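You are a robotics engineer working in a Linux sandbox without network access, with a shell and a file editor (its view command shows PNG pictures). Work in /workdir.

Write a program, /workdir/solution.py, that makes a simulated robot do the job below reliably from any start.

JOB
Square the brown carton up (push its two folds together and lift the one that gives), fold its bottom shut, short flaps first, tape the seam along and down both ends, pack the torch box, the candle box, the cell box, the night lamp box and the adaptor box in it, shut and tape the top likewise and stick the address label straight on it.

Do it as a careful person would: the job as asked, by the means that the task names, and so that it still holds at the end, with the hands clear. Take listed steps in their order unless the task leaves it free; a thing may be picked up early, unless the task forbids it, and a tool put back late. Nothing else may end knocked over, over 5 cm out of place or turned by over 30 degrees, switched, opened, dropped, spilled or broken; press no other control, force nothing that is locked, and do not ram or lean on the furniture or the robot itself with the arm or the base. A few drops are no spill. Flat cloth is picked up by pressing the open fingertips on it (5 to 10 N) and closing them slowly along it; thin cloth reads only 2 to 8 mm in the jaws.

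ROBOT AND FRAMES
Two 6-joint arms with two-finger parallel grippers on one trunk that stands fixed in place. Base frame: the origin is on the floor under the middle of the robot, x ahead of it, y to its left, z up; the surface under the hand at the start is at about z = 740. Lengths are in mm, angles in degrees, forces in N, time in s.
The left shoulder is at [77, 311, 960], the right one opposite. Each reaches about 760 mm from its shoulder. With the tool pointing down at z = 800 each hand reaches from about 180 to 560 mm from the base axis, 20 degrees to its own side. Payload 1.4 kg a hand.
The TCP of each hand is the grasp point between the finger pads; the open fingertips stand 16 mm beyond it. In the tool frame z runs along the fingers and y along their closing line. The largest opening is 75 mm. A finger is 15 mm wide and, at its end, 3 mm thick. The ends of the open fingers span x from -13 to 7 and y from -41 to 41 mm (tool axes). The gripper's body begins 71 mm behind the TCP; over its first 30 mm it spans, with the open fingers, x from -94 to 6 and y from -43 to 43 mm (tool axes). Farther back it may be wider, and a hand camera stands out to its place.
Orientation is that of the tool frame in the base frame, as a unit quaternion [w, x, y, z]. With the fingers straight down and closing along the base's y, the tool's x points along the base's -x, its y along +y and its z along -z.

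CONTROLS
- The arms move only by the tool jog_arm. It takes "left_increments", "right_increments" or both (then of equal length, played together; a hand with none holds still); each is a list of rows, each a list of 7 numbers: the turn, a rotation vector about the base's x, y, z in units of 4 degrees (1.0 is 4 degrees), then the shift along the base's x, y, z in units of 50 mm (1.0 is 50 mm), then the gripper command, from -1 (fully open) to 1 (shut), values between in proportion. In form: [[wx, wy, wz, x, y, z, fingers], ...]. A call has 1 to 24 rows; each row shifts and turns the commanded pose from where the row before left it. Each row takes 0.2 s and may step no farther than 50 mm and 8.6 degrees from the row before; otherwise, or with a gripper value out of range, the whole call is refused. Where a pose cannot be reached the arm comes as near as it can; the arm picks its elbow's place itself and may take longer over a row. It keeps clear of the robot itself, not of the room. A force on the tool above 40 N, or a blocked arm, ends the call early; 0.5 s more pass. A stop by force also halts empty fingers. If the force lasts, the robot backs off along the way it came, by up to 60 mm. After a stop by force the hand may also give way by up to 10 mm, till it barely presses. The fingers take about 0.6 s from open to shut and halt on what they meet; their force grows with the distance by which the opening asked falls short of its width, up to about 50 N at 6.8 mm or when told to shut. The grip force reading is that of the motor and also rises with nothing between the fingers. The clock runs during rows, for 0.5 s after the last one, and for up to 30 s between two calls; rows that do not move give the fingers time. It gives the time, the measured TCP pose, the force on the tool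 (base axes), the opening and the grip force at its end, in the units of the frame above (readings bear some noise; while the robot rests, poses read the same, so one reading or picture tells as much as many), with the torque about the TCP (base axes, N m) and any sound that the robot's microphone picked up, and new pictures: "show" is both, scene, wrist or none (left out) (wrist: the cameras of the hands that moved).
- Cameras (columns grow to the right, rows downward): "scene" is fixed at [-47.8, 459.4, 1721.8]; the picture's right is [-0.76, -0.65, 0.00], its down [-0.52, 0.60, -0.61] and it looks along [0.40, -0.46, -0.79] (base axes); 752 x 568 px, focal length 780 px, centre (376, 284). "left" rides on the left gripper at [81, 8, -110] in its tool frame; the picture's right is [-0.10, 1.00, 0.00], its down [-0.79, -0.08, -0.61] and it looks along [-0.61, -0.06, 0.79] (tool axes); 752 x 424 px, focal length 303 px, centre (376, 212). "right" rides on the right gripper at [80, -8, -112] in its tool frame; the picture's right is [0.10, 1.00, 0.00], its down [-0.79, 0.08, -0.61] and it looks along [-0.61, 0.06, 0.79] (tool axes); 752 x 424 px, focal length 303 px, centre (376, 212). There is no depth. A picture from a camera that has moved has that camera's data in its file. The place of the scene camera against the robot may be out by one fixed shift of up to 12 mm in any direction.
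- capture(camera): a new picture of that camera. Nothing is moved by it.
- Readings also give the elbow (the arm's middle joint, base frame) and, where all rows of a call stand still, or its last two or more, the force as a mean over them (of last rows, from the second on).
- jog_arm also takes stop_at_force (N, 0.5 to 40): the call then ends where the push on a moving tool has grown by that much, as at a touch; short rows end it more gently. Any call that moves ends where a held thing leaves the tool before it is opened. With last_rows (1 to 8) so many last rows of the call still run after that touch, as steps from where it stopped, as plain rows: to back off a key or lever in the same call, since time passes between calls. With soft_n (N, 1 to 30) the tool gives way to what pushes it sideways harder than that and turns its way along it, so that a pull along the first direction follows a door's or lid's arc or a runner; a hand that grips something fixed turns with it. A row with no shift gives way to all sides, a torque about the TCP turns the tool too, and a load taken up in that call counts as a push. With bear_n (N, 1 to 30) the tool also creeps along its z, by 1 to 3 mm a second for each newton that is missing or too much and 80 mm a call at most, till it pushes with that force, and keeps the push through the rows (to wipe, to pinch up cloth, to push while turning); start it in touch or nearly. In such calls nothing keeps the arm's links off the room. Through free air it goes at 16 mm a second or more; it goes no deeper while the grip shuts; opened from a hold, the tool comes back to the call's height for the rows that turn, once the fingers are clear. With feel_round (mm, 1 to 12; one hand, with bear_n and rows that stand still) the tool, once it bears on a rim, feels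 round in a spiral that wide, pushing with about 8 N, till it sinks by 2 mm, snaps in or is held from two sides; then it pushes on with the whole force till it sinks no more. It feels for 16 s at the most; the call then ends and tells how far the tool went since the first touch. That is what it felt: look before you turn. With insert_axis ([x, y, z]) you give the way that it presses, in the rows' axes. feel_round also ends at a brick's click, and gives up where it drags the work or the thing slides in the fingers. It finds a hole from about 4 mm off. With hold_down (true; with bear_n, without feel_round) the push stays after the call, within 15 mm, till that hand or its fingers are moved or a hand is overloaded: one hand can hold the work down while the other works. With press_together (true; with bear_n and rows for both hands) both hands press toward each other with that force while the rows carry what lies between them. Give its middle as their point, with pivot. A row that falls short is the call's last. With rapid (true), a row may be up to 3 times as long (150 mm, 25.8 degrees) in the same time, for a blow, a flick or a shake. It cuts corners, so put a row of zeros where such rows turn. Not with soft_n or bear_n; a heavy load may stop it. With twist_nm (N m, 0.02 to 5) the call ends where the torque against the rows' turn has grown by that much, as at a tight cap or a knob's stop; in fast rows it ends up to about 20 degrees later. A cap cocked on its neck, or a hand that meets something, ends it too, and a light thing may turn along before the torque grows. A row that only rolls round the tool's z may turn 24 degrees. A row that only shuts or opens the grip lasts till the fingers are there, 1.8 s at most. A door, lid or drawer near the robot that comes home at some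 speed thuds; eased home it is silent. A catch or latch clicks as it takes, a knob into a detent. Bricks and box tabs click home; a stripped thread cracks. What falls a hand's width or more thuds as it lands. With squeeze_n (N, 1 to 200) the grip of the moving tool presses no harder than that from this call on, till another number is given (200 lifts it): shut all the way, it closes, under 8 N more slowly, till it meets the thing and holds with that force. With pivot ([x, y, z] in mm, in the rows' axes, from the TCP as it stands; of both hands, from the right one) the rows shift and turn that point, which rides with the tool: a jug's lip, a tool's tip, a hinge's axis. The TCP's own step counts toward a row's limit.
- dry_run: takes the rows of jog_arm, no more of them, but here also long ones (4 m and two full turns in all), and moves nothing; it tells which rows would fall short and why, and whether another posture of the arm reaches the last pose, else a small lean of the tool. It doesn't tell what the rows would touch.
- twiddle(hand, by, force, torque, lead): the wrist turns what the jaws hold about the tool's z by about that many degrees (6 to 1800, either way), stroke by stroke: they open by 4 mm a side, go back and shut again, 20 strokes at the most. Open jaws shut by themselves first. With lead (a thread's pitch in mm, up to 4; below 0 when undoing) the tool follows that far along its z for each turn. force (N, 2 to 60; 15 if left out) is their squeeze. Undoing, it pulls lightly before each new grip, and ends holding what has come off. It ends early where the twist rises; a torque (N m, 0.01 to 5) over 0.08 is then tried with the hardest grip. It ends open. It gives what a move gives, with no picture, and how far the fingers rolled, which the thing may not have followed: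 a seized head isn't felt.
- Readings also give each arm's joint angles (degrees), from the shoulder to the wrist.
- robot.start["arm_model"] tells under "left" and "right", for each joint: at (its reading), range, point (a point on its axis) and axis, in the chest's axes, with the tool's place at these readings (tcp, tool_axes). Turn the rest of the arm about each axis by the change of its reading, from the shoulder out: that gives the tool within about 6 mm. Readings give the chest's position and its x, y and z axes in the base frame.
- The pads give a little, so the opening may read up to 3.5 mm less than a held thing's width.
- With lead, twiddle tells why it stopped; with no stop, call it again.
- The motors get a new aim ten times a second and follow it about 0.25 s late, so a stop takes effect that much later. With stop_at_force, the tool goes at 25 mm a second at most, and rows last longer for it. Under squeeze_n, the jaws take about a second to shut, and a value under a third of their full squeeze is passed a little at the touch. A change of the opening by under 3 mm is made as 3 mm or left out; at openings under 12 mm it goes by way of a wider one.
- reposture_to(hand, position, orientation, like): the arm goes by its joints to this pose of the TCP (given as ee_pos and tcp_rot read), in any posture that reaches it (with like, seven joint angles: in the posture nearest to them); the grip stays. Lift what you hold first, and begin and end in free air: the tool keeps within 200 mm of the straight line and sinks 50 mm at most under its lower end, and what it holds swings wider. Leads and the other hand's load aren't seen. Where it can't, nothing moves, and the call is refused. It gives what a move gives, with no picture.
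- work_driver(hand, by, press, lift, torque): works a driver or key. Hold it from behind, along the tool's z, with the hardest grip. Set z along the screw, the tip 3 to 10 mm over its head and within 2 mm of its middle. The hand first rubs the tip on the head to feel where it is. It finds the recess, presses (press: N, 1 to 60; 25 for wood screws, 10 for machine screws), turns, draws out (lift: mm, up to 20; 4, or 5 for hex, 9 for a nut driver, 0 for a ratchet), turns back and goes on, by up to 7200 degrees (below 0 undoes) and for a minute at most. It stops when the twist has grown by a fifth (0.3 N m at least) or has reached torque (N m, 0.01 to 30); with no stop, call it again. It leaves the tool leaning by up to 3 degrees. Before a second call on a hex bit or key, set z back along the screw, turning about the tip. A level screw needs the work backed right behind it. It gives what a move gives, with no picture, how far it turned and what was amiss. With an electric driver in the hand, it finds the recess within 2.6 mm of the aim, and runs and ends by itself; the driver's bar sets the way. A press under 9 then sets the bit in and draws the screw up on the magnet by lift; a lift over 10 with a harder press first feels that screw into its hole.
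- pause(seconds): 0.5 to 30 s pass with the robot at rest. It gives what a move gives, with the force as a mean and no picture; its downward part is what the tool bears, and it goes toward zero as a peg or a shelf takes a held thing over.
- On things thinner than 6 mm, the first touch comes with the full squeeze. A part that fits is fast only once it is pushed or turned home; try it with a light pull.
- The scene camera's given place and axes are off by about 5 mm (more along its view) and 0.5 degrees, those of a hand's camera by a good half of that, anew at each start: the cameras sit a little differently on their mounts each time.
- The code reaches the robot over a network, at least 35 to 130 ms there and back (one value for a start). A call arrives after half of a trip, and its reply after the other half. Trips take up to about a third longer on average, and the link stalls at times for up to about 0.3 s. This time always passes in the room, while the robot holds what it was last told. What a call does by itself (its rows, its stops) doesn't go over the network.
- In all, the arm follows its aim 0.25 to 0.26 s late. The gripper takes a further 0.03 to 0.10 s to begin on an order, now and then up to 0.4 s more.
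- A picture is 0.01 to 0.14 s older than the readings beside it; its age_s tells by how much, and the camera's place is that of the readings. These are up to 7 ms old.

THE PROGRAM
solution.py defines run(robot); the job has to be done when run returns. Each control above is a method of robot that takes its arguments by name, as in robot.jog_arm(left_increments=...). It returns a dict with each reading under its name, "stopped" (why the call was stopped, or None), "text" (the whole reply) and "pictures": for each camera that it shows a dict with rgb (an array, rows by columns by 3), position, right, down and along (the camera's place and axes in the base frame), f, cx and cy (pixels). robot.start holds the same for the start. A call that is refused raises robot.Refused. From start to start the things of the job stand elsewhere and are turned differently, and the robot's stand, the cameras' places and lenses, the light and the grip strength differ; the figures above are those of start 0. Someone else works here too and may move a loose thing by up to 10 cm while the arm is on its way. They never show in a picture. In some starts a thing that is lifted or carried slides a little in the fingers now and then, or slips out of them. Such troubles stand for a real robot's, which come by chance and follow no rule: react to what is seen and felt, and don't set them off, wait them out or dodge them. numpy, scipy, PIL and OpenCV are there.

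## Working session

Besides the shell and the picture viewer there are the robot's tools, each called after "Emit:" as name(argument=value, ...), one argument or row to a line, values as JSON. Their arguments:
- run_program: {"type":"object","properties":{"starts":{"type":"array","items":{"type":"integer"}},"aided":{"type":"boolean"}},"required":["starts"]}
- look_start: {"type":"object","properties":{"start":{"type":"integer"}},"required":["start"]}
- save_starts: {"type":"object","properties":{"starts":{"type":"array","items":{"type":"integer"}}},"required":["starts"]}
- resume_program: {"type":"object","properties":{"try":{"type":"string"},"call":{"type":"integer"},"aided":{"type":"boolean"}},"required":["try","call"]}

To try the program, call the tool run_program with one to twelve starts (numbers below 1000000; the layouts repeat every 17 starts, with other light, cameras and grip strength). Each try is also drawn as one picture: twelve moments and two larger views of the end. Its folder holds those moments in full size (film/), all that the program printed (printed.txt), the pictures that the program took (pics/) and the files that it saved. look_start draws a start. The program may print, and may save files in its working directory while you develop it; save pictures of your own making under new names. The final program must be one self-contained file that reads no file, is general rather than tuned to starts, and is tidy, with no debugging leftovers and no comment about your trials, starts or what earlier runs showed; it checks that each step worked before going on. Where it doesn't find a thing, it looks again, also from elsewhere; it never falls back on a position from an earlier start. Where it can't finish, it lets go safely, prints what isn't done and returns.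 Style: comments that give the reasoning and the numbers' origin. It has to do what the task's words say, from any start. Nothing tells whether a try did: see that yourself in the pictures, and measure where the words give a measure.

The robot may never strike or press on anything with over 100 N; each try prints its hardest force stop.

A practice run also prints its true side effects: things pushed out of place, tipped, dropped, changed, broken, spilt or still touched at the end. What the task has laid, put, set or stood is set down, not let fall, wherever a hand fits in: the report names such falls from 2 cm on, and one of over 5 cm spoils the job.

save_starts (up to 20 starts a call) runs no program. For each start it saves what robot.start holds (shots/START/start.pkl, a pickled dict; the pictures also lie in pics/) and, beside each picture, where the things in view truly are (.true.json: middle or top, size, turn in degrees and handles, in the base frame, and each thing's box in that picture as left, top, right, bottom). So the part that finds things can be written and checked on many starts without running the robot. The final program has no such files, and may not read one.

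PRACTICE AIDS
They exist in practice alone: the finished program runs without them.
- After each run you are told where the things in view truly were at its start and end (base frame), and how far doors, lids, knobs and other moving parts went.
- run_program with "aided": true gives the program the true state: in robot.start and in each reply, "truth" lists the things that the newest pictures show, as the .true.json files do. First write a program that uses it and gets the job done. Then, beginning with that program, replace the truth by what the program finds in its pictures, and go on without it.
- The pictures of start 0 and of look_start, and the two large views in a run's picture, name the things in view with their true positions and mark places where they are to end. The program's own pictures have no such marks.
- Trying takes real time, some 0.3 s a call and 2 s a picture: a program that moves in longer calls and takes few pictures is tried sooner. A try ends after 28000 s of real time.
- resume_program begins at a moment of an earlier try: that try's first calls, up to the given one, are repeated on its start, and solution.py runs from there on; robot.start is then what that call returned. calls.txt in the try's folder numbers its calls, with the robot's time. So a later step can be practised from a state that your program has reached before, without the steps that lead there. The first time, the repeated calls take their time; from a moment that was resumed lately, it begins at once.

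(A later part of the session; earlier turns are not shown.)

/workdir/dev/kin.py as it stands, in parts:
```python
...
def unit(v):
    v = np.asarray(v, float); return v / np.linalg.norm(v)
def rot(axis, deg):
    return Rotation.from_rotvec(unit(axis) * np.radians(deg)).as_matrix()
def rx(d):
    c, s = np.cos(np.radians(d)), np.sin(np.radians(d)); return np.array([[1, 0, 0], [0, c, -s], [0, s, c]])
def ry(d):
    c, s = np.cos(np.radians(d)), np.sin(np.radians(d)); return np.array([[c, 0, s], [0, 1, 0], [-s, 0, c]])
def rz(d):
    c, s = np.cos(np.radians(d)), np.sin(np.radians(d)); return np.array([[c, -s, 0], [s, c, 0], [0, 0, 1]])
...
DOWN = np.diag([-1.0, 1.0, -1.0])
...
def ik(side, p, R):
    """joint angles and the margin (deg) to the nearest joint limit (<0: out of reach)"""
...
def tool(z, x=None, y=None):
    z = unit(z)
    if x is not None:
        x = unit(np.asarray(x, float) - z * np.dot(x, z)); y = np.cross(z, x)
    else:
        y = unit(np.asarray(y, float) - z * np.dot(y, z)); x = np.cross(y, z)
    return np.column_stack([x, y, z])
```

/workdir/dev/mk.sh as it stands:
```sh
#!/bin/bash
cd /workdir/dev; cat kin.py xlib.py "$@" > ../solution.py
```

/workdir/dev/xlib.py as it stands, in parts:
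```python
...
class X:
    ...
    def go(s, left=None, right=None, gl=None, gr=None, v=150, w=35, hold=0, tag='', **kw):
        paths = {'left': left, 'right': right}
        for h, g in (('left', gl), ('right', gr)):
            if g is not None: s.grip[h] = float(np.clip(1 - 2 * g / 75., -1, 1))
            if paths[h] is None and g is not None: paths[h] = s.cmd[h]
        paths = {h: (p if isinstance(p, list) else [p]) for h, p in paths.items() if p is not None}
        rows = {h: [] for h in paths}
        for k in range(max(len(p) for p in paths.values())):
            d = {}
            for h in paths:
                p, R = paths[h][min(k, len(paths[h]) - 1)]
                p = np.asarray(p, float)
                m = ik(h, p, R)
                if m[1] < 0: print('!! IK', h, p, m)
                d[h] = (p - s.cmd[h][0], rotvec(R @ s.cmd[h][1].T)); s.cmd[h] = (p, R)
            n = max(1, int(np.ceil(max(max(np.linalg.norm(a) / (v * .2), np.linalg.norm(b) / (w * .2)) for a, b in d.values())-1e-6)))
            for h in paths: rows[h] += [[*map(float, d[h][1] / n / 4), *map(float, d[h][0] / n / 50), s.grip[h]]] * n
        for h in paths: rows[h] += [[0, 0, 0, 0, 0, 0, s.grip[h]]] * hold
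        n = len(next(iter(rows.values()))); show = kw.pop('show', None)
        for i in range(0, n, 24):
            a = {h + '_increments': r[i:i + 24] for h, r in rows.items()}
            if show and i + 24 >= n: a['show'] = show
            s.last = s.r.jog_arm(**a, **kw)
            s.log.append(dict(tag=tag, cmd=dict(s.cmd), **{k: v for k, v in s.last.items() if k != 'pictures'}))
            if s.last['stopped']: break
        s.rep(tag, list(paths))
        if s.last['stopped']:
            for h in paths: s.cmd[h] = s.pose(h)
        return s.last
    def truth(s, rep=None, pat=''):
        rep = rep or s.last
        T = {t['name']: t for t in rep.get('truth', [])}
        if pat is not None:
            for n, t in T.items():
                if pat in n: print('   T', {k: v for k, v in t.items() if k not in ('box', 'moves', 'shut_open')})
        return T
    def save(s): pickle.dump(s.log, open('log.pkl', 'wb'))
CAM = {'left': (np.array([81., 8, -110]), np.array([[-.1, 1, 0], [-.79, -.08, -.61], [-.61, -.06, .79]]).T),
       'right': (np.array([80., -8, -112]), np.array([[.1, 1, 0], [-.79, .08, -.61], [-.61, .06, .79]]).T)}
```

```bash
cd /workdir; ls runs runs/002_start6 runs/002_start6/*/; cat runs/002_start6/calls.txt | cut -c1-200; head -30 runs/002_start6/printed.txt | cut -c1-400; python3 -c "
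import pickle
L=pickle.load(open('runs/002_start6/log.pkl','rb'))
for l in L[4:7]: print(l['text'][:l['text'].find('left_ee')], l['text'][l['text'].find('right_ee'):])
"
```

```text
runs:
002_start6

runs/002_start6:
calls.txt
film
film.png
log.pkl
pics
printed.txt
solution.py

runs/002_start6/film/:
00_0s.png
01_0s.png
02_6s.png
03_6s.png
04_12s.png
05_12s.png
06_13s.png
07_13s.png
08_19s.png
09_19s.png
10_23s.png
11_23s.png

runs/002_start6/pics/:
000_left.json
000_left.png
000_right.json
000_right.png
000_scene.json
000_scene.png
001_right.json
001_right.png
005_right.json
005_right.png
007_right.json
007_right.png
009_right.json
009_right.png
011_right.json
011_right.png
011_scene.json
011_scene.png
012_right.json
012_right.png
013_right.json
013_right.png
014_right.json
014_right.png
014_scene.json
014_scene.png
015_left.json
015_left.png
1 2.0 s jog_arm
2 2.9 s jog_arm
3 3.7 s jog_arm
4 4.5 s jog_arm
5 6.2 s jog_arm
6 7.2 s jog_arm
7 10.4 s jog_arm
8 12.1 s jog_arm
9 12.9 s jog_arm
10 15.8 s jog_arm
11 17.9 s jog_arm
12 19.1 s jog_arm
13 23.4 s jog_arm
/workdir/runs/002_start6 dict_keys(['stopped', 'text', 'time', 'left_ee_pos', 'left_tcp_rot', 'left_contact_force', 'left_moment', 'left_width', 'left_finger_force', 'left_joint angles', 'left_elbow', 'right_ee_pos', 'right_tcp_rot', 'right_contact_force', 'right_moment', 'right_width', 'right_finger_force', 'right_joint angles', 'right_elbow', 'chest position', 'chest axes', 'truth', 'pictures', 
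2.0 a r p [ 396.4 -440.9  901.6] err [-3.6 -0.9  1.6] [-0.1  0.1  0.3] F [-4.3, 0.9, -1.5] w 74.9 0.1 
time: 2.0
left_ee_pos: [265.9, 459.6, 954.9]
left_tcp_rot: [-0.001, 0.0, 1.0, 0.004]
left_contact_force: [0.2, 0.5, 0.2]
left_moment: [0.01, 0.03, -0.01]
left_width: 74.9
left_finger_force: 0.0
left_joint angles: [-32.3, 5.5, 0.0, 104.5, 69.8, 90.5, -32.3]
left_elbow: [98.1, 324.1, 1223.0]
right_ee_pos: [396.4, -440.9, 901.6]
right_tcp_rot: [-0.001, -0.003, 1.0, -0.001]
right_contact_force: [-4.3, 0.9, -1.5]
right_moment: [-0.02, 0.02, 0.03]
right_width: 74.9
right_finger_force: 0.1
right_joint angles: [-20.2, 31.3, 0.0, 82.5, 66.2, 90.2, -20.5]
right_elbow: [207.1, -354.1, 1185.8]
right joints allow a turn about the tool's z of: [140.0, -100.0]
chest position: [-0.0, 0.0, 960.0]
chest axes: [[1.0, 0.0, 0.0], [0.0, 1.0, 0.0], [0.0, 0.0, 1.0]]
dict_keys(['stopped', 'text', 'time', 'left_ee_pos', 'left_tcp_rot', 'left_contact_force', 'left_moment', 'left_width', 'left_finger_force', 'left_joint angles', 'left_elbow', 'right_ee_pos', 'right_tcp_rot', 'right_contact_force', 'right_moment', 'right_width', 'right_finger_force', 'right_joint angles', 'right_elbow', "right joints allow a turn about the tool's z of", 'chest position', 'chest ax
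   T {'name': 'red tape gun', 'centre': [429.0, -466.0, 769.0], 'size': [307.0, 125.0, 58.0], 'yaw': -6.0, 'tilt': 0, 'foot_top_z': [740.0, 798.0], 'handles': [[335.0, -473.0, 769.0]]}
2.9 still r p [ 396.9 -440.9  901.4] err [-3.1 -0.9  1.4] [-0.1  0.   0.3] F [-3.7, 0.5, 0.6] w 74.9 0.1 
3.7 still r p [ 396.9 -440.9  901.5] err [-3.1 -0.9  1.5] [-0.2  0.   0.3] F [-3.1, 1.1, 0.3] w 74.9 0.1 
4.5 still r p [ 397.  -440.9  901.6] err [-3.  -0.9  1.6] [-0.2  0.   0.3] F [-2.6, 0.0, -1.1] w 74.9 0.0 
!! IK right [ 520. -450.  860.] (array([-16.6,  74.5,  13.8,  91.7,  90. , -16.6]), np.float64(-20.704007640674263))
6.2 b r p [ 506.4 -447.8  863.1] err [-13.6   2.2   3.1] [0.1 0.7 0.2] F [0.3, -0.7, 0.4] w 74.9 0.1 
!! IK right [ 540. -460.  850.] (array([-23. ,  75.4,  13.8,  90.8,  90. ,  67. ]), np.float64(-13.960795925431398))
time: 6.2
 right_ee_pos: [506.4, -447.8, 863.1]
right_tcp_rot: [-0.006, -0.002, 1.0, 0.001]
right_contact_force: [0.3, -0.7, 0.4]
right_moment: [-0.01, 0.05, 0.04]
right_width: 74.9
right_finger_force: 0.1
right_joint angles: [-16.7, 71.1, 0.0, 19.7, 90.0, 90.1, -17.0]
right_elbow: [317.9, -378.0, 1045.8]
right hand out of reach, approached as far as the arm can: row 5 (row 5: joint 4 at its end (1 is at the shoulder); short by 10.0 mm and 0.0 degrees)
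right joints allow a turn about the tool's z of: [140.0, -100.0]
chest position: [-0.0, 0.0, 960.0]
chest axes: [[1.0, 0.0, 0.0], [0.0, 1.0, 0.0], [0.0, 0.0, 1.0]]
time: 7.2
 right_ee_pos: [514.5, -445.8, 867.5]
right_tcp_rot: [0.014, 0.085, 0.996, -0.004]
right_contact_force: [1.9, 0.0, 0.5]
right_moment: [0.0, 0.0, 0.03]
right_width: 74.9
right_finger_force: 0.1
right_joint angles: [-17.1, 71.1, 0.0, 18.0, 89.2, 90.1, -7.4]
right_elbow: [318.1, -379.1, 1044.8]
right hand out of reach, approached as far as the arm can: row 2 (row 2: joint 4 at its end (1 is at the shoulder); short by 3.0 mm and 3.0 degrees)
right joints allow a turn about the tool's z of: [130.0, -110.0]
chest position: [-0.0, 0.0, 960.0]
chest axes: [[1.0, 0.0, 0.0], [0.0, 1.0, 0.0], [0.0, 0.0, 1.0]]
time: 10.4
 right_ee_pos: [508.9, -430.8, 865.6]
right_tcp_rot: [0.101, -0.632, 0.764, -0.079]
right_contact_force: [2.9, -0.8, 0.0]
right_moment: [0.01, 0.06, 0.0]
right_width: 74.9
right_finger_force: 0.1
right_joint angles: [-12.1, 33.7, 0.0, 88.5, 43.6, 86.6, -90.9]
right_elbow: [222.9, -334.9, 1180.1]
right joints allow a turn about the tool's z of: [220.0, -20.0]
chest position: [-0.0, 0.0, 960.0]
chest axes: [[1.0, 0.0, 0.0], [0.0, 1.0, 0.0], [0.0, 0.0, 1.0]]
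```

View /workdir/runs/002_start6/film.png

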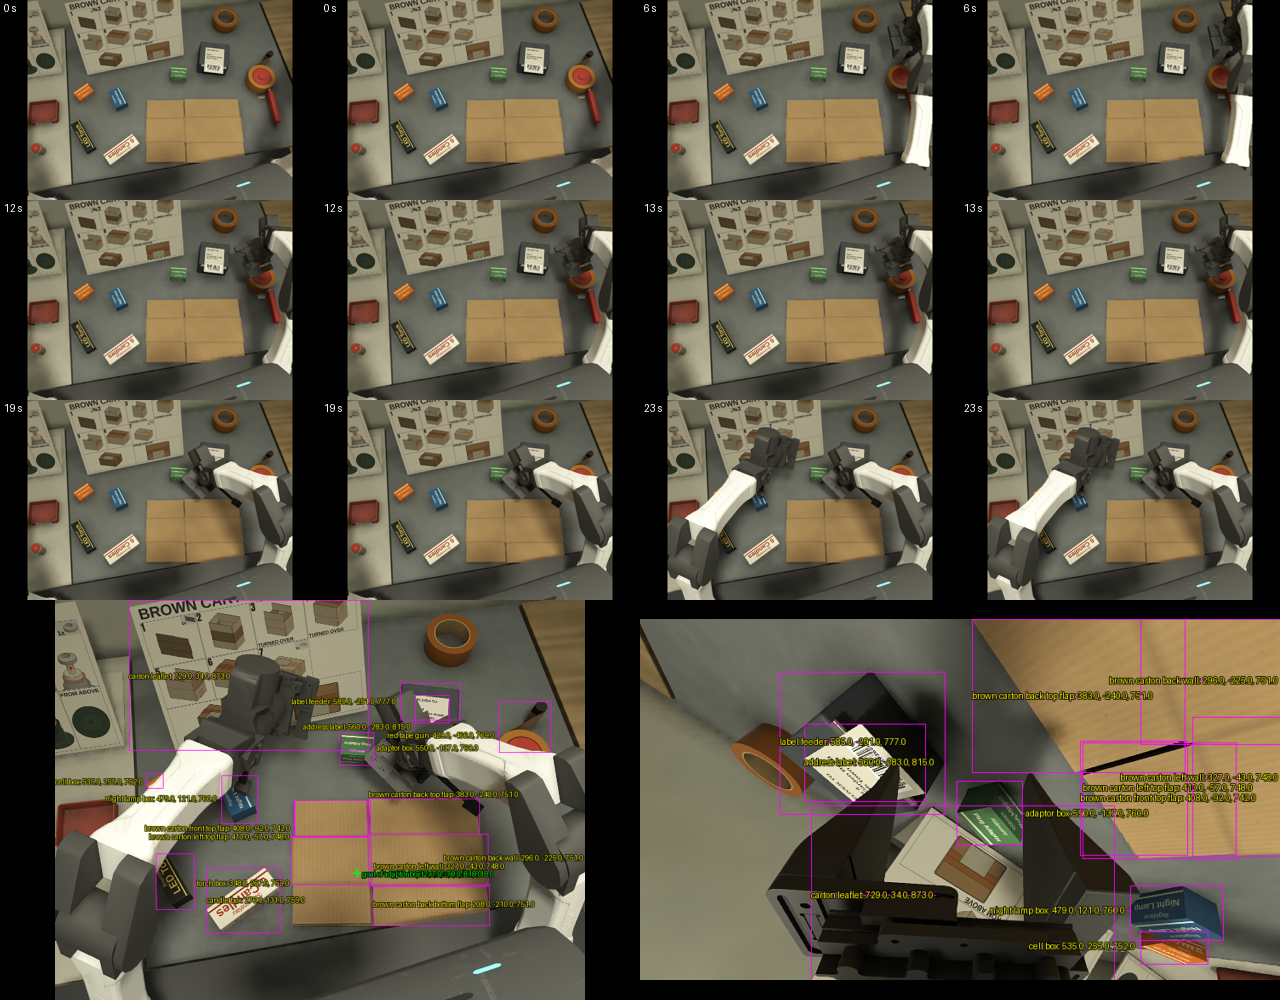

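```bash
cd /workdir; cat > dev/mont.py <<'EOF'
#!/usr/bin/env python3
"""mont.py out cols scale files... ; file may have :l,t,r,b crop suffix"""
import sys
from PIL import Image, ImageDraw
out,cols,sc=sys.argv[1],int(sys.argv[2]),float(sys.argv[3])
ims=[];crop=None
for f in sys.argv[4:]:
    if f.startswith('@'):
        crop=tuple(map(int,f[1:].split(','))) if len(f)>1 else None; continue
    im=Image.open(f).convert('RGB')
    if crop: im=im.crop(crop)
    im=im.resize((int(im.width*sc),int(im.height*sc)),Image.LANCZOS)
    p=f.split('/'); ImageDraw.Draw(im).text((3,3),(p[-3][-10:]+' ' if len(p)>2 else '')+p[-1][:-4],fill=(255,255,0))
    ims.append(im)
w=max(i.width for i in ims);h=max(i.height for i in ims)
W=Image.new('RGB',(w*min(cols,len(ims)),h*((len(ims)+cols-1)//cols)))
for k,i in enumerate(ims): W.paste(i,((k%cols)*w,(k//cols)*h))
W.save(out)
EOF
chmod +x dev/mont.py; cd runs/002_start6/pics; /workdir/dev/mont.py /tmp/a.png 2 1 001_right.png 005_right.png 009_right.png 012_right.png 013_right.png 015_left.png
```

```text
(no output)
```

View /tmp/a.png

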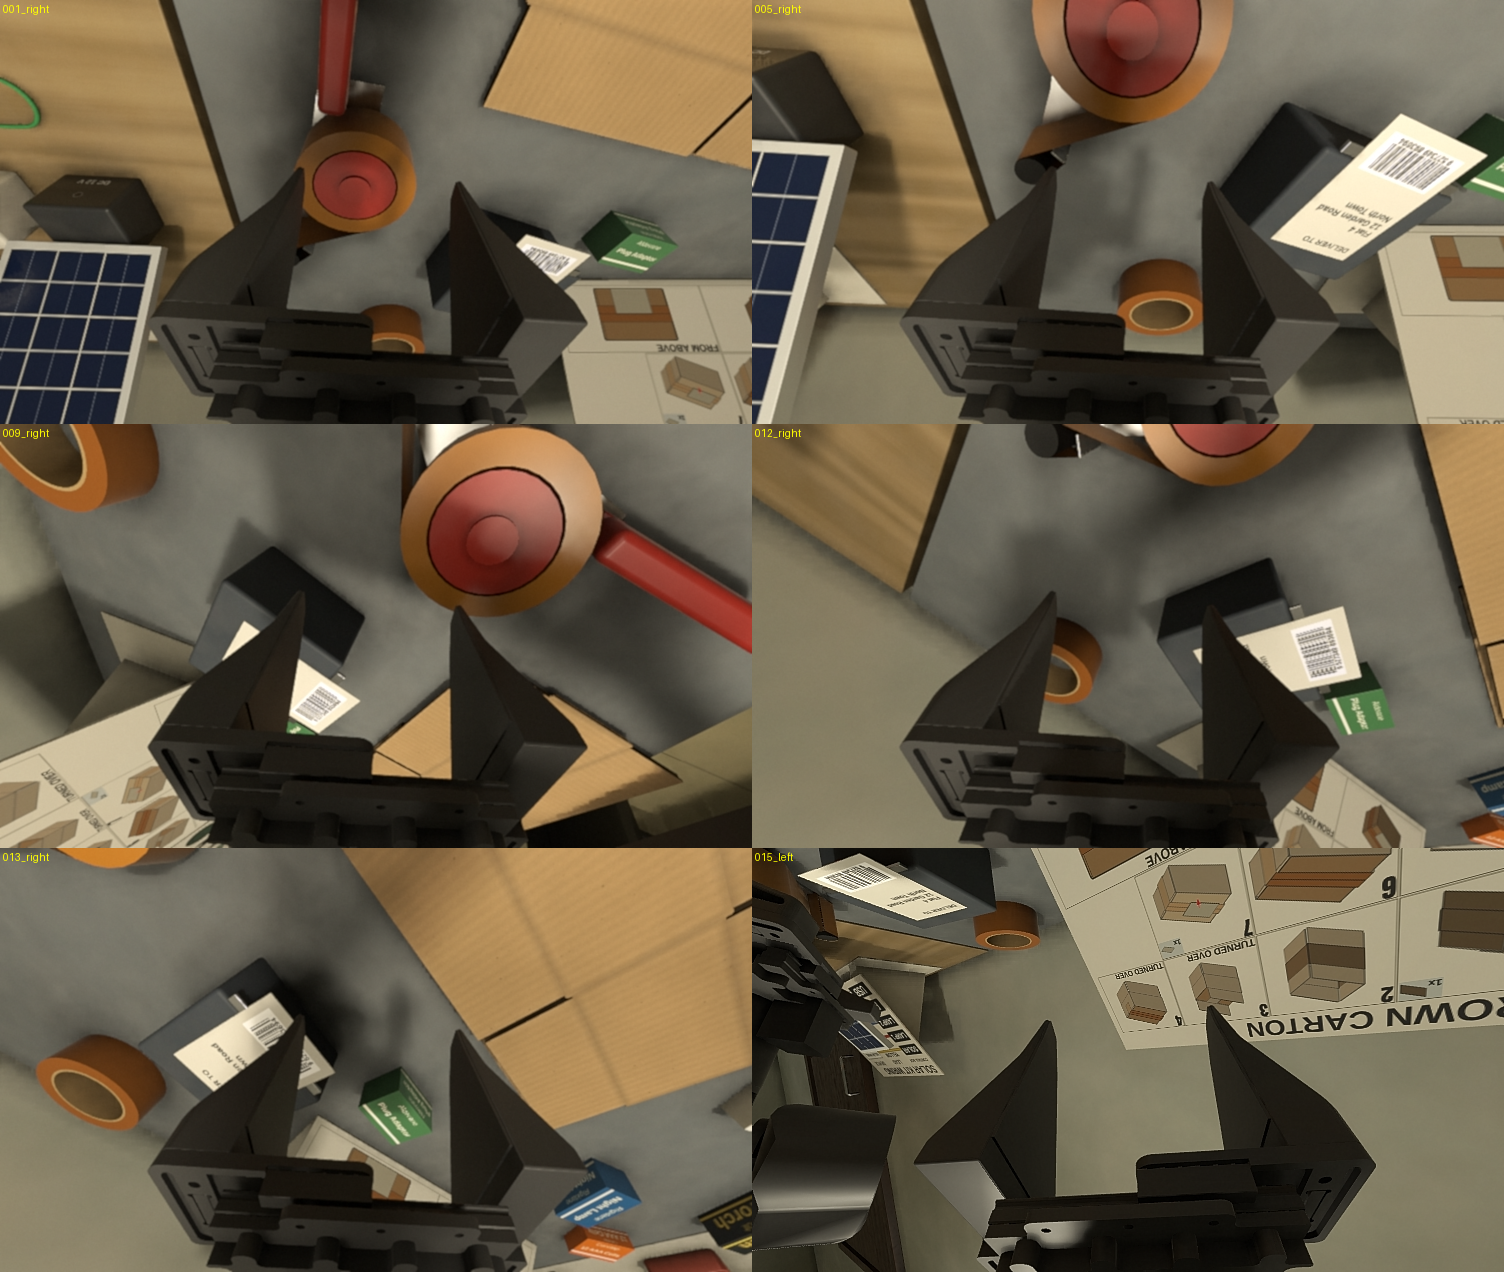

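```bash
cd /workdir
cd dev; python3 - <<'EOF'
s=open('xlib.py').read()
s=s.replace("""            if s.last['stopped']: break
""","""            for l in s.last['text'].split('\\n'):
                if not l.startswith(('left_','right_','chest','time','left joints allow','right joints allow','truth')): print('  >>',l[:300])
            if 'out of reach' in s.last['text'] and not s.last['stopped']: s.last['stopped']='short'
            if s.last['stopped']: break
""")
open('xlib.py','w').write(s)
EOF
cat >> xlib.py <<'EOF'
def cam_pose(h, target, dist, az, el, spin=0, aim=(0,-0.35)):
    """tool pose whose camera looks at target from direction az (deg, direction of view), el (down)"""
    R = rz(az) @ ry(el - 71.7) @ DOWN
    c, C = CAM[h]
    d = R @ C @ unit([aim[0], aim[1], 1])
    R = rot(d, spin) @ R
    return np.array(target) - d * dist - R @ c, R
EOF
cat > e2.py <<'EOF'
def run(robot):
    x = X(robot)
    x.truth(pat='feeder')
    # grasp gun by the handle from above
    Rg=rz(-6)@DOWN
    x.go(right=([355,-475,860],Rg),show='wrist')
    x.go(right=([355,-475,770],Rg),v=80,show='wrist')
    x.go(gr=0,hold=5,show='both'); x.truth(pat='tape')
    x.go(right=([355,-475,900],Rg),v=80,hold=3,show='both'); x.truth(pat='tape')
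    print(x.last['right_moment'])
    R=rz(70)@DOWN
    x.go(right=([300,-200,880],R),hold=3,show='both'); x.truth(pat='tape')
    tgt=np.array([300,-200,880])+rz(70)@[215,-30,0]
    for az,el,d in ((-20,80,200),(-60,60,180),(-100,50,180),(-100,30,180),(-140,45,180),(-30,45,180),(0,50,180)):
        P=cam_pose('left',tgt,d,az,el)
        print(az,el,ik('left',*P))
        if ik('left',*P)[1]>1:
            x.go(left=P,show='both'); x.truth(pat='tape')
    x.save()
EOF
./mk.sh e2.py
```

```text
(no output)
```

Emit:
run_program(
  starts=[6],
  aided=true,
)

```text
start 6: the program ran to its end; ended at 22 s after 10 calls; force stops 0; side effects: parcel gun is still touched; picture: runs/003_start6/film.png
truly, at the start (base frame, mm): brown carton middle [321.0, -77.0, 742.0], turned -100.0 degrees; torch box middle [348.0, 267.0, 759.0], turned 23.0 degrees; brown carton inside top [277.0, -70.0, 818.0], turned -100.0 degrees; candle box middle [276.0, 131.0, 755.0], turned 118.0 degrees; cell box middle [535.0, 255.0, 752.0], turned 121.0 degrees; night lamp box middle [479.0, 121.0, 760.0], turned 17.0 degrees; adaptor box middle [550.0, -137.0, 760.0], turned 76.0 degrees; address label middle [560.0, -283.0, 815.0], turned -107.0 degrees; leaking battery middle [325.0, 430.0, 771.0], turned -90.0 degrees; lantern hood middle [405.0, 580.0, 874.0], turned -90.0 degrees; lantern globe middle [405.0, 580.0, 834.0], turned -90.0 degrees; reflector middle [405.0, 580.0, 820.0], turned -90.0 degrees; lamp unit middle [405.0, 580.0, 821.0], turned -90.0 degrees; screw collar middle [405.0, 580.0, 797.0], turned -90.0 degrees; lantern base middle [405.0, 580.0, 766.0], turned -90.0 degrees; scrap tray middle [475.0, 415.0, 755.0], turned -93.0 degrees
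truly, at the end (base frame, mm): torch box middle [348.0, 267.0, 759.0], turned 23.0 degrees; candle box middle [276.0, 131.0, 755.0], turned 118.0 degrees; cell box middle [535.0, 255.0, 752.0], turned 121.0 degrees; night lamp box middle [479.0, 121.0, 760.0], turned 17.0 degrees; adaptor box middle [550.0, -137.0, 760.0], turned 76.0 degrees; address label middle [560.0, -283.0, 815.0], turned -107.0 degrees; red tape gun middle [299.0, -128.0, 867.0], turned 67.0 degrees; brown carton back wall middle [296.0, -225.0, 751.0], turned to 178.0 degrees (shut 90.0, open 0.0); brown carton back bottom flap middle [208.0, -210.0, 751.0], turned to 0.0 degrees (shut 90.0, open 0.0); brown carton back top flap middle [383.0, -240.0, 751.0], turned to 0.0 degrees (shut 90.0, open 0.0); brown carton left top flap middle [410.0, -57.0, 748.0], turned to 0.0 degrees (shut 90.0, open 0.0); brown carton front bottom flap middle [233.0, -62.0, 742.0], turned to 0.0 degrees (shut 90.0, open 0.0); brown carton left wall middle [327.0, -43.0, 748.0], turned to 2.0 degrees (shut 90.0, open 0.0); brown carton front top flap middle [408.0, -92.0, 742.0], turned to 0.0 degrees (shut 90.0, open 0.0); brown carton left bottom flap middle [243.0, -28.0, 748.0], turned to 0.0 degrees (shut 90.0, open 0.0); label feeder middle [585.0, -291.0, 777.0], turned -107.0 degrees
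truly, parts that move: brown carton right top flap turns from 90 (shut) to 0 (open) degrees: -0 at the start, -0 to -0 on the way, -0 at the end; brown carton right wall turns from 90 (shut) to 0 (open) degrees: 2 at the start, 2 to 2 on the way, 2 at the end; brown carton back wall turns from 90 (shut) to 0 (open) degrees: 178 at the start, 178 to 178 on the way, 178 at the end; brown carton back bottom flap turns from 90 (shut) to 0 (open) degrees: 0 at the start, 0 to 0 on the way, 0 at the end; brown carton back top flap turns from 90 (shut) to 0 (open) degrees: 0 at the start, 0 to 0 on the way, 0 at the end; brown carton front bottom flap turns from 90 (shut) to 0 (open) degrees: 0 at the start, 0 to 0 on the way, 0 at the end; brown carton left wall turns from 90 (shut) to 0 (open) degrees: 2 at the start, 2 to 2 on the way, 2 at the end; brown carton front top flap turns from 90 (shut) to 0 (open) degrees: 0 at the start, 0 to 0 on the way, 0 at the end
ay([ 38.5,  67.2,  13.8, 106.9,  87.4,  18.3]), np.float64(-83.51542968932904))
-60 60 (array([ 43.1,  48.9,  42.4,  77.6,  86.6, -16.6]), np.float64(10.416583315442793))
  >> left hand out of reach, approached as far as the arm can: row 17 (row 17: the arm would meet the other arm; short by 26.0 mm and 3.0 degrees)
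16.7  l p [399.5   7.4 951.9] err [-5.8 26.9  7.7] [ 0.1 -0.1  3.6] F [-3.0, 2.9, -1.1] w 74.9 0.1 short
   T {'name': 'red tape gun', 'centre': [299.0, -128.0, 868.0], 'size': [307.0, 125.0, 58.0], 'yaw': 67.0, 'tilt': 3, 'foot_top_z': [831.0, 904.0], 'handles': [[279.0, -221.0, 872.0]]}
-100 50 (array([ 40. ,  37.7,  61.5,  69.5,  71.3, -58.1]), np.float64(18.517868785843447))
  >> left hand out of reach, approached as far as the arm can: row 1 (row 1: the arm would meet the other arm; short by 4.0 mm and 6.0 degrees)
17.6  l p [399.5   7.3 952. ] err [ 0.3 15.3  6.8] [10.1  2.  43.5] F [-2.2, 3.0, -1.9] w 74.9 0.1 short
   T {'name': 'red tape gun', 'centre': [299.0, -128.0, 868.0], 'size': [307.0, 125.0, 58.0], 'yaw': 67.0, 'tilt': 3, 'foot_top_z': [831.0, 904.0], 'handles': [[279.0, -221.0, 872.0]]}
-100 30 (array([ 30.4,  27.3,  83.1,  52.3,  51.4, -63.5]), np.float64(35.68496646702846))
  >> left hand out of reach, approached as far as the arm can: row 1 (row 1: the arm would meet the other arm; short by 2.0 mm and 7.0 degrees)
18.4  l p [399.5   7.3 952. ] err [-3.5 -6.6 10.6] [30.1  6.2 42.6] F [-2.7, 2.0, -1.4] w 74.9 0.1 short
   T {'name': 'red tape gun', 'centre': [299.0, -128.0, 867.0], 'size': [307.0, 125.0, 58.0], 'yaw': 67.0, 'tilt': 3, 'foot_top_z': [831.0, 904.0], 'handles': [[279.0, -221.0, 872.0]]}
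-140 45 (array([  37. ,   52.8,   35.5,   98.1,   64. , -104.5]), np.float64(-10.149997314391442))
-30 45 (array([43.6, 26.2, 81.4, 46.3, 96. , 12.2]), np.float64(41.678172183482246))
20.1  l p [395.2  -8.2 936. ] err [-0.5 -0.5 -9. ] [ 0.6  1.1 -0.9] F [3.8, -2.6, 0.8] w 74.9 0.1 
   T {'name': 'red tape gun', 'centre': [299.0, -128.0, 867.0], 'size': [307.0, 125.0, 58.0], 'yaw': 67.0, 'tilt': 3, 'foot_top_z': [831.0, 904.0], 'handles': [[279.0, -221.0, 872.0]]}
0 50 (array([ 44. ,  35.9,  64.8,  63.3, 104.9,  41.9]), np.float64(24.70275340092452))
21.8  l p [399.5 -12.  943. ] err [-2.5 -1.2 -2.2] [-0.9  0.5 -0.9] F [-3.6, 5.5, -1.4] w 74.9 0.2 
   T {'name': 'red tape gun', 'centre': [299.0, -128.0, 867.0], 'size': [307.0, 125.0, 58.0], 'yaw': 67.0, 'tilt': 3, 'foot_top_z': [831.0, 904.0], 'handles': [[279.0, -221.0, 872.0]]}
```

```bash
cd /workdir/runs/003_start6; head -12 printed.txt | cut -c1-250; ls pics | grep png | tr '\n' ' '; cd pics; /workdir/dev/mont.py /tmp/a.png 2 1 003_right.png 005_scene.png $(ls *_left.png | tail -5 | sed -n '1p;4p;5p') $(ls *_scene.png | tail -1)
```

```text
2.0  r p [ 351.5 -476.   861.4] err [-3.5 -1.   1.4] [-0.2  0.5  0.3] F [-3.9, 1.4, -0.7] w 74.9 0.1 
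3.9  r p [ 355.6 -478.9  775.2] err [ 0.6 -3.9  5.2] [-0.6 -0.2  0.3] F [0.0, -0.2, 1.7] w 74.9 0.1 
6.1  r p [ 355.4 -477.8  774.2] err [ 0.4 -2.8  4.2] [-0.3 -0.4  0.2] F [0.4, 1.1, 2.1] w 21.8 56.8 
   T {'name': 'red tape gun', 'centre': [430.0, -473.0, 770.0], 'size': [307.0, 125.0, 58.0], 'yaw': -8.0, 'tilt': 1, 'foot_top_z': [739.0, 800.0], 'handles': [[335.0, -477.0, 769.0]]}
9.2  r p [ 340.9 -470.9  886.1] err [-14.1   4.1 -13.9] [1.3 3.4 0. ] F [-0.8, 0.3, -5.4] w 21.8 56.6 
   T {'name': 'red tape gun', 'centre': [415.0, -466.0, 875.0], 'size': [307.0, 125.0, 58.0], 'yaw': -8.0, 'tilt': 4, 'foot_top_z': [834.0, 916.0], 'handles': [[320.0, -470.0, 881.0]]}
[0.01, 0.4, -0.04]
12.6  r p [ 290.5 -205.   878.3] err [-9.5 -5.  -1.7] [-1.8  1.6 -0.1] F [-1.8, -0.4, -3.4] w 21.8 57.2 
   T {'name': 'red tape gun', 'centre': [299.0, -128.0, 868.0], 'size': [307.0, 125.0, 58.0], 'yaw': 67.0, 'tilt': 3, 'foot_top_z': [831.0, 904.0], 'handles': [[278.0, -221.0, 872.0]]}
-20 80 (array([ 38.5,  67.2,  13.8, 106.9,  87.4,  18.3]), np.float64(-83.51542968932904))
-60 60 (array([ 43.1,  48.9,  42.4,  77.6,  86.6, -16.6]), np.float64(10.416583315442793))
  >> left hand out of reach, approached as far as the arm can: row 17 (row 17: the arm would meet the other arm; short by 26.0 mm and 3.0 degrees)
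000_left.png 000_right.png 000_scene.png 001_right.png 002_right.png 003_right.png 003_scene.png 004_right.png 004_scene.png 005_right.png 005_scene.png 006_left.png 006_scene.png 007_left.png 007_scene.png 008_left.png 008_scene.png 009_left.png 009_scene.png 010_left.png 010_scene.png 
```

View /tmp/a.png

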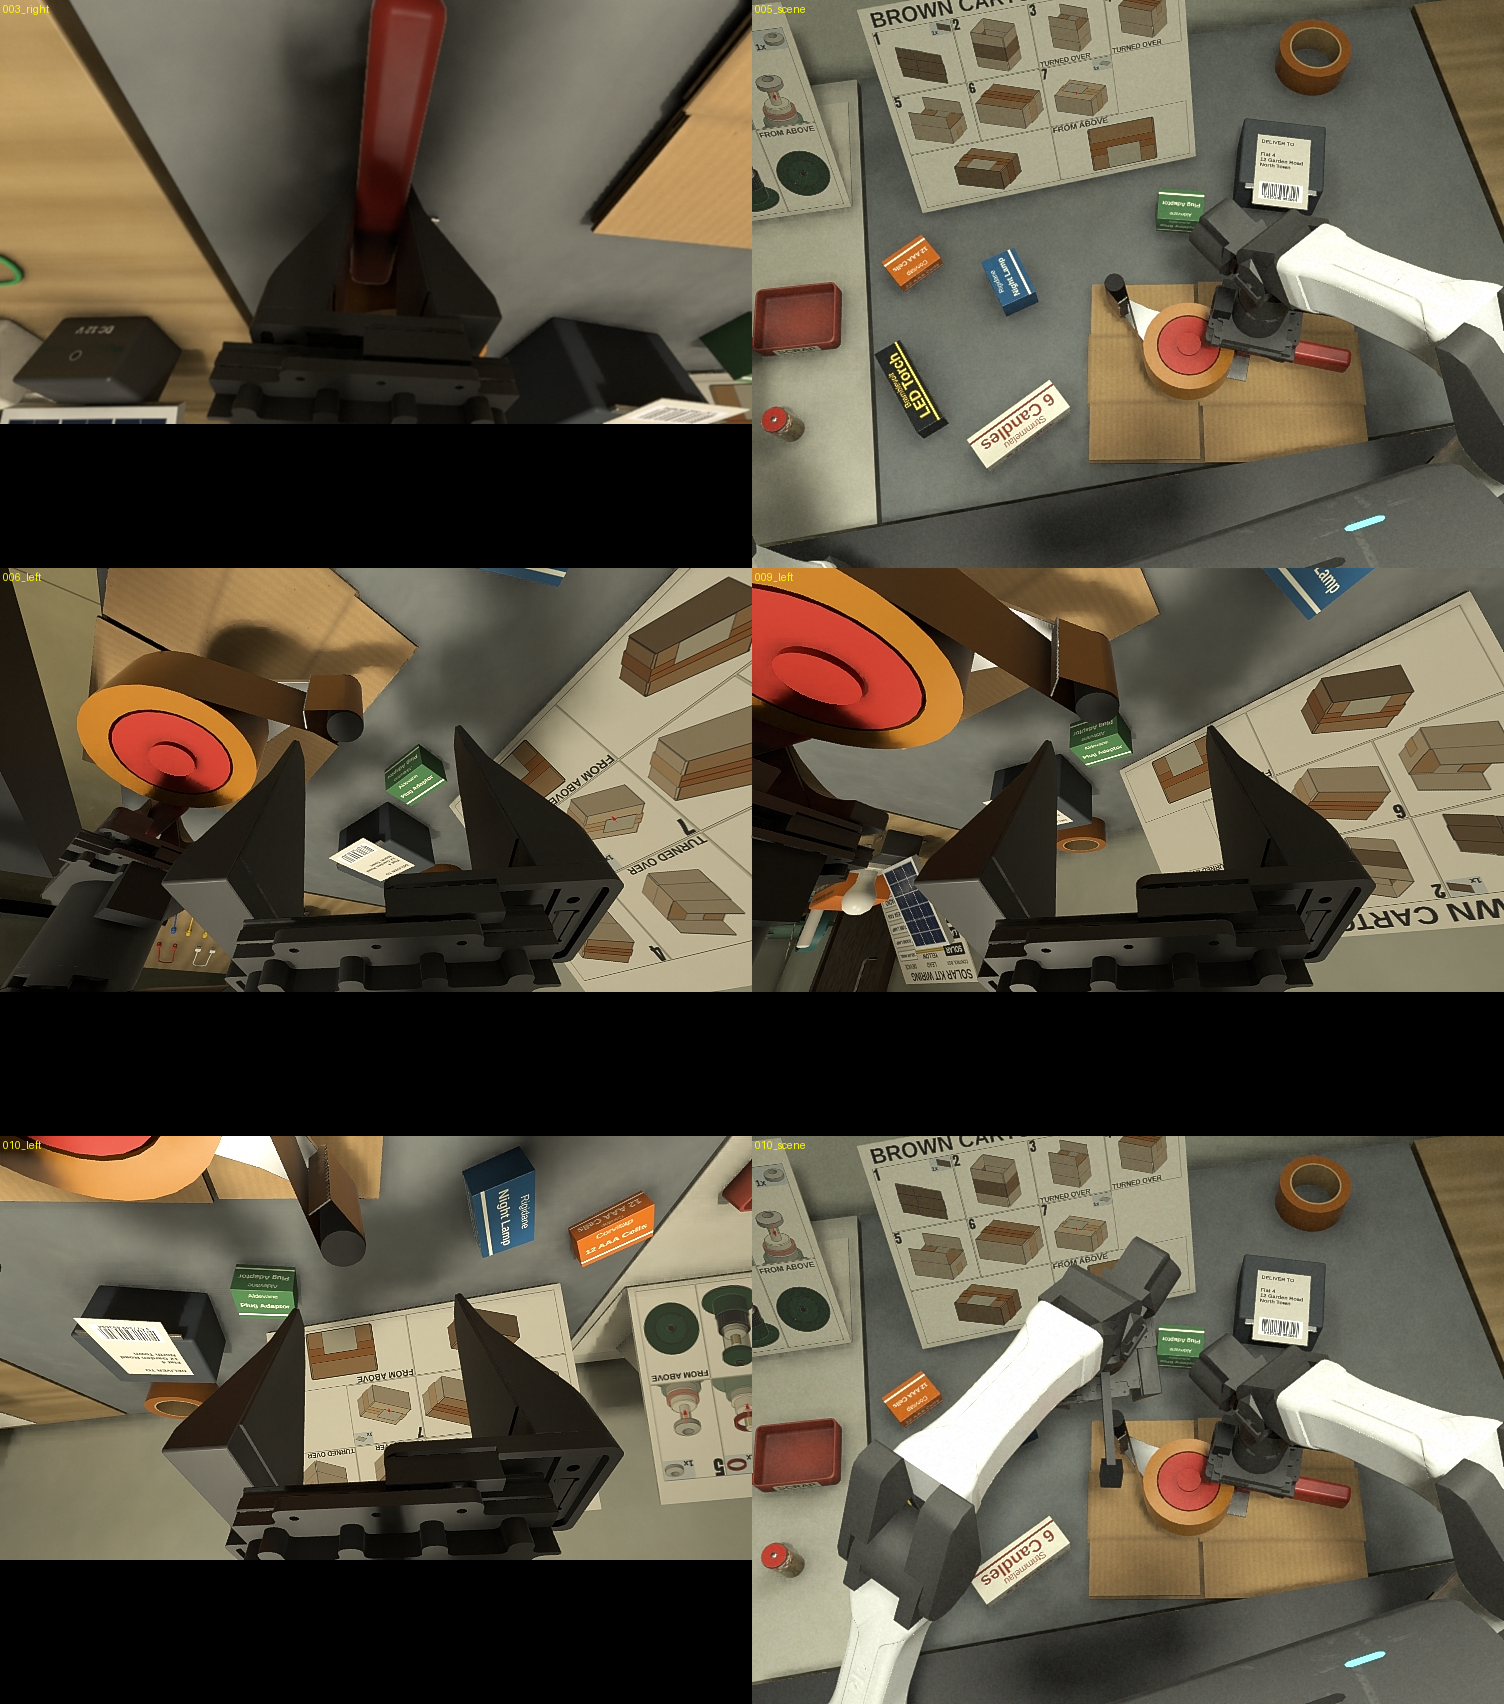

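```bash
cd /workdir/dev; cat >> xlib.py <<'EOF'
import builtins
def print(*a):
    with open('out.txt','a') as f: builtins.print(*a,file=f)
def brief(x, rep=None, pat='carton'):
    T=x.truth(rep,None); o=[]
    for n,t in T.items():
        if pat not in n or 'leaflet' in n or 'inside' in n: continue
        if 'now' in t: o.append(''.join(w[0] for w in n.split()[2:])+f"={t['now']:.0f}")
        else: o.append(f"{n}:{t['centre']} yaw {t['yaw']} tilt {t['tilt']}")
    print('   T',' '.join(o)); return T
EOF
cat > e3.py <<'EOF'
def run(robot):
    x = X(robot)
    T=brief(x); c=np.array(T['brown carton']['centre']); c[2]=740; A=rz(T['brown carton']['yaw']+90)
    W=lambda a,b,z: c+A@[a,b,z]
    def tip(p,R): return (p-R@[0,0,16.],R)
    RL=A@rx(-25)@rz(0)@DOWN
    RR=A@rx(30)@rz(90)@DOWN
    x.go(left=tip(W(0,125,100),RL),right=tip(W(0,-285,100),RR),gl=0,gr=60,show='both')
    x.go(left=tip(W(0,125,-3),RL),right=tip(W(0,-285,-1),RR),v=60,show='both')
    for y in (-270,-255,-240,-230):
        x.go(right=tip(W(0,y,0),RR),left=x.cmd['left'],v=30,show='scene',tag=str(y)); brief(x)
    for a in (5,10,20,35,50,70,90,105):
        x.go(right=tip(W(0,-100-138*np.cos(np.radians(a)),138*np.sin(np.radians(a))),RR),left=x.cmd['left'],v=50,show='both' if a in(20,90) else 'scene',tag=str(a)); brief(x)
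    x.go(right=tip(W(0,-200,160),RR),v=50,show='scene'); brief(x)
    robot.pause(seconds=5); brief(x,robot.capture(camera='scene'))
    x.save()
EOF
./mk.sh e3.py; cat > geo.py <<'EOF'
import json,numpy as np,cv2
def load(f):
    c=json.load(open(f[:-4]+'.json')); c['rgb']=cv2.imread(f)[:,:,::-1].copy(); return c
def camR(c): return np.array([c['right'],c['down'],c['along']]).T
def proj(c,P):
    q=(np.asarray(P,float)-c['position'])@camR(c); return q[...,:2]/q[...,2:]*c['f']+[c['cx'],c['cy']]
def hit(c,uv,z):
    d=camR(c)@[(uv[0]-c['cx'])/c['f'],(uv[1]-c['cy'])/c['f'],1]; return np.array(c['position'])+d*(z-c['position'][2])/d[2]
def ortho(c,o,ax,ay,rx_,ry_,s=3):
    a,b=np.meshgrid(np.arange(rx_[0],rx_[1],1/s),np.arange(ry_[0],ry_[1],1/s))
    uv=proj(c,np.array(o)+a[...,None]*ax+b[...,None]*ay).astype(np.float32)-.5
    im=cv2.remap(c['rgb'],uv[...,0],uv[...,1],cv2.INTER_CUBIC)
    for v in range(-1000,1000,20):
        for w in range(-1000,1000,20):
            cv2.circle(im,(int((v-rx_[0])*s),int((w-ry_[0])*s)),3 if v%100==0 and w%100==0 else 1,(0,255,255),-1)
    return im
EOF
python3 -c "
from geo import *; from kin import *
c=load('../runs/003_start6/pics/000_scene.png');A=rz(-6)
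a=ortho(c,[429,-466,797],A[:,0],-A[:,1],(-170,170),(-90,90),3)
b=ortho(c,[429,-466,785],A[:,0],-A[:,1],(-170,170),(-90,90),3)
c=load('../runs/003_start6/pics/005_scene.png');A=rz(67)@ry(3)
d=ortho(c,[299,-128,868+27],A[:,0],-A[:,1],(-170,170),(-90,90),3)
cv2.imwrite('/tmp/a.png',np.vstack([a,d])[:,:,::-1])
"
```

```text
(no output)
```

View /tmp/a.png

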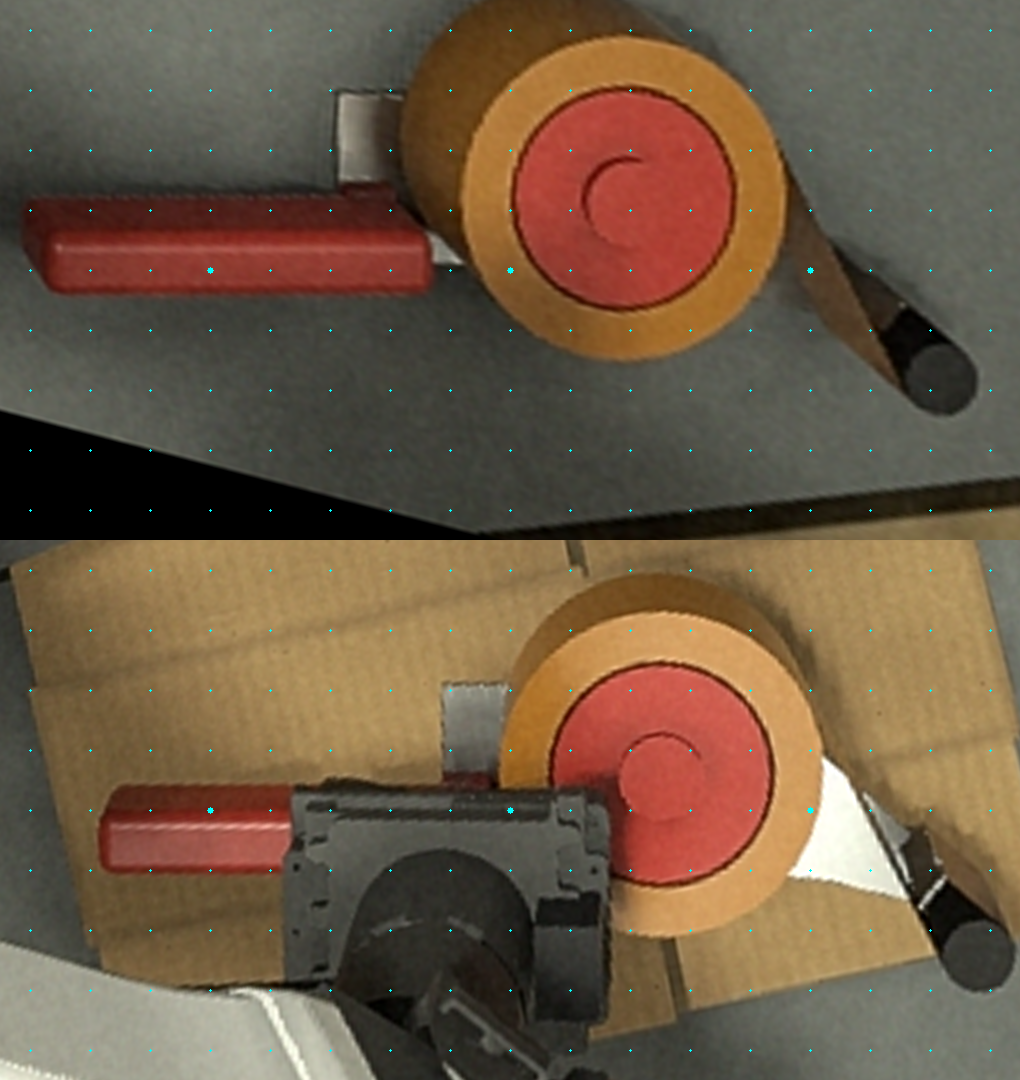

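Emit:
run_program(
  starts=[6],
  aided=true,
)

```text
start 6: the program ran to its end; ended at 31 s after 17 calls; force stops 0; side effects: parcel is still touched; picture: runs/004_start6/film.png
truly, at the start (base frame, mm): brown carton middle [321.0, -77.0, 742.0], turned -100.0 degrees; torch box middle [348.0, 267.0, 759.0], turned 23.0 degrees; brown carton inside top [277.0, -70.0, 818.0], turned -100.0 degrees; candle box middle [276.0, 131.0, 755.0], turned 118.0 degrees; cell box middle [535.0, 255.0, 752.0], turned 121.0 degrees; night lamp box middle [479.0, 121.0, 760.0], turned 17.0 degrees; adaptor box middle [550.0, -137.0, 760.0], turned 76.0 degrees; address label middle [560.0, -283.0, 815.0], turned -107.0 degrees; leaking battery middle [325.0, 430.0, 771.0], turned -90.0 degrees; lantern hood middle [405.0, 580.0, 874.0], turned -90.0 degrees; lantern globe middle [405.0, 580.0, 834.0], turned -90.0 degrees; reflector middle [405.0, 580.0, 820.0], turned -90.0 degrees; lamp unit middle [405.0, 580.0, 821.0], turned -90.0 degrees; screw collar middle [405.0, 580.0, 797.0], turned -90.0 degrees; lantern base middle [405.0, 580.0, 766.0], turned -90.0 degrees; scrap tray middle [475.0, 415.0, 755.0], turned -93.0 degrees
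truly, at the end (base frame, mm): brown carton middle [329.0, -55.0, 742.0], turned -102.0 degrees; torch box middle [348.0, 267.0, 759.0], turned 23.0 degrees; brown carton inside top [286.0, -45.0, 818.0], turned -102.0 degrees; candle box middle [276.0, 132.0, 755.0], turned 118.0 degrees; cell box middle [535.0, 255.0, 752.0], turned 121.0 degrees; night lamp box middle [479.0, 121.0, 760.0], turned 17.0 degrees; adaptor box middle [550.0, -137.0, 760.0], turned 76.0 degrees; address label middle [560.0, -283.0, 815.0], turned -107.0 degrees; brown carton left wall middle [337.0, -21.0, 748.0], turned to 2.0 degrees (shut 90.0, open 0.0); brown carton left bottom flap middle [254.0, -2.0, 748.0], turned to 0.0 degrees (shut 90.0, open 0.0); brown carton left top flap middle [420.0, -39.0, 748.0], turned to 0.0 degrees (shut 90.0, open 0.0); brown carton front bottom flap middle [243.0, -36.0, 742.0], turned to 0.0 degrees (shut 90.0, open 0.0); brown carton front top flap middle [416.0, -74.0, 742.0], turned to 0.0 degrees (shut 90.0, open 0.0); brown carton back wall middle [297.0, -201.0, 751.0], turned to 178.0 degrees (shut 90.0, open 0.0); brown carton back top flap middle [384.0, -221.0, 751.0], turned to 0.0 degrees (shut 90.0, open 0.0); brown carton back bottom flap middle [210.0, -182.0, 751.0], turned to 0.0 degrees (shut 90.0, open 0.0)
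truly, parts that move: brown carton left wall turns from 90 (shut) to 0 (open) degrees: 2 at the start, 2 to 2 on the way, 2 at the end; brown carton right wall turns from 90 (shut) to 0 (open) degrees: 2 at the start, 2 to 2 on the way, 2 at the end; brown carton left top flap turns from 90 (shut) to 0 (open) degrees: 0 at the start, 0 to 0 on the way, 0 at the end; brown carton left bottom flap turns from 90 (shut) to 0 (open) degrees: 0 at the start, 0 to 0 on the way, 0 at the end; brown carton right bottom flap turns from 90 (shut) to 0 (open) degrees: -0 at the start, -0 to -0 on the way, -0 at the end; brown carton right top flap turns from 90 (shut) to 0 (open) degrees: -0 at the start, -0 to -0 on the way, -0 at the end; brown carton back wall turns from 90 (shut) to 0 (open) degrees: 178 at the start, 178 to 178 on the way, 178 at the end; brown carton front top flap turns from 90 (shut) to 0 (open) degrees: 0 at the start, 0 to 0 on the way, 0 at the end
```

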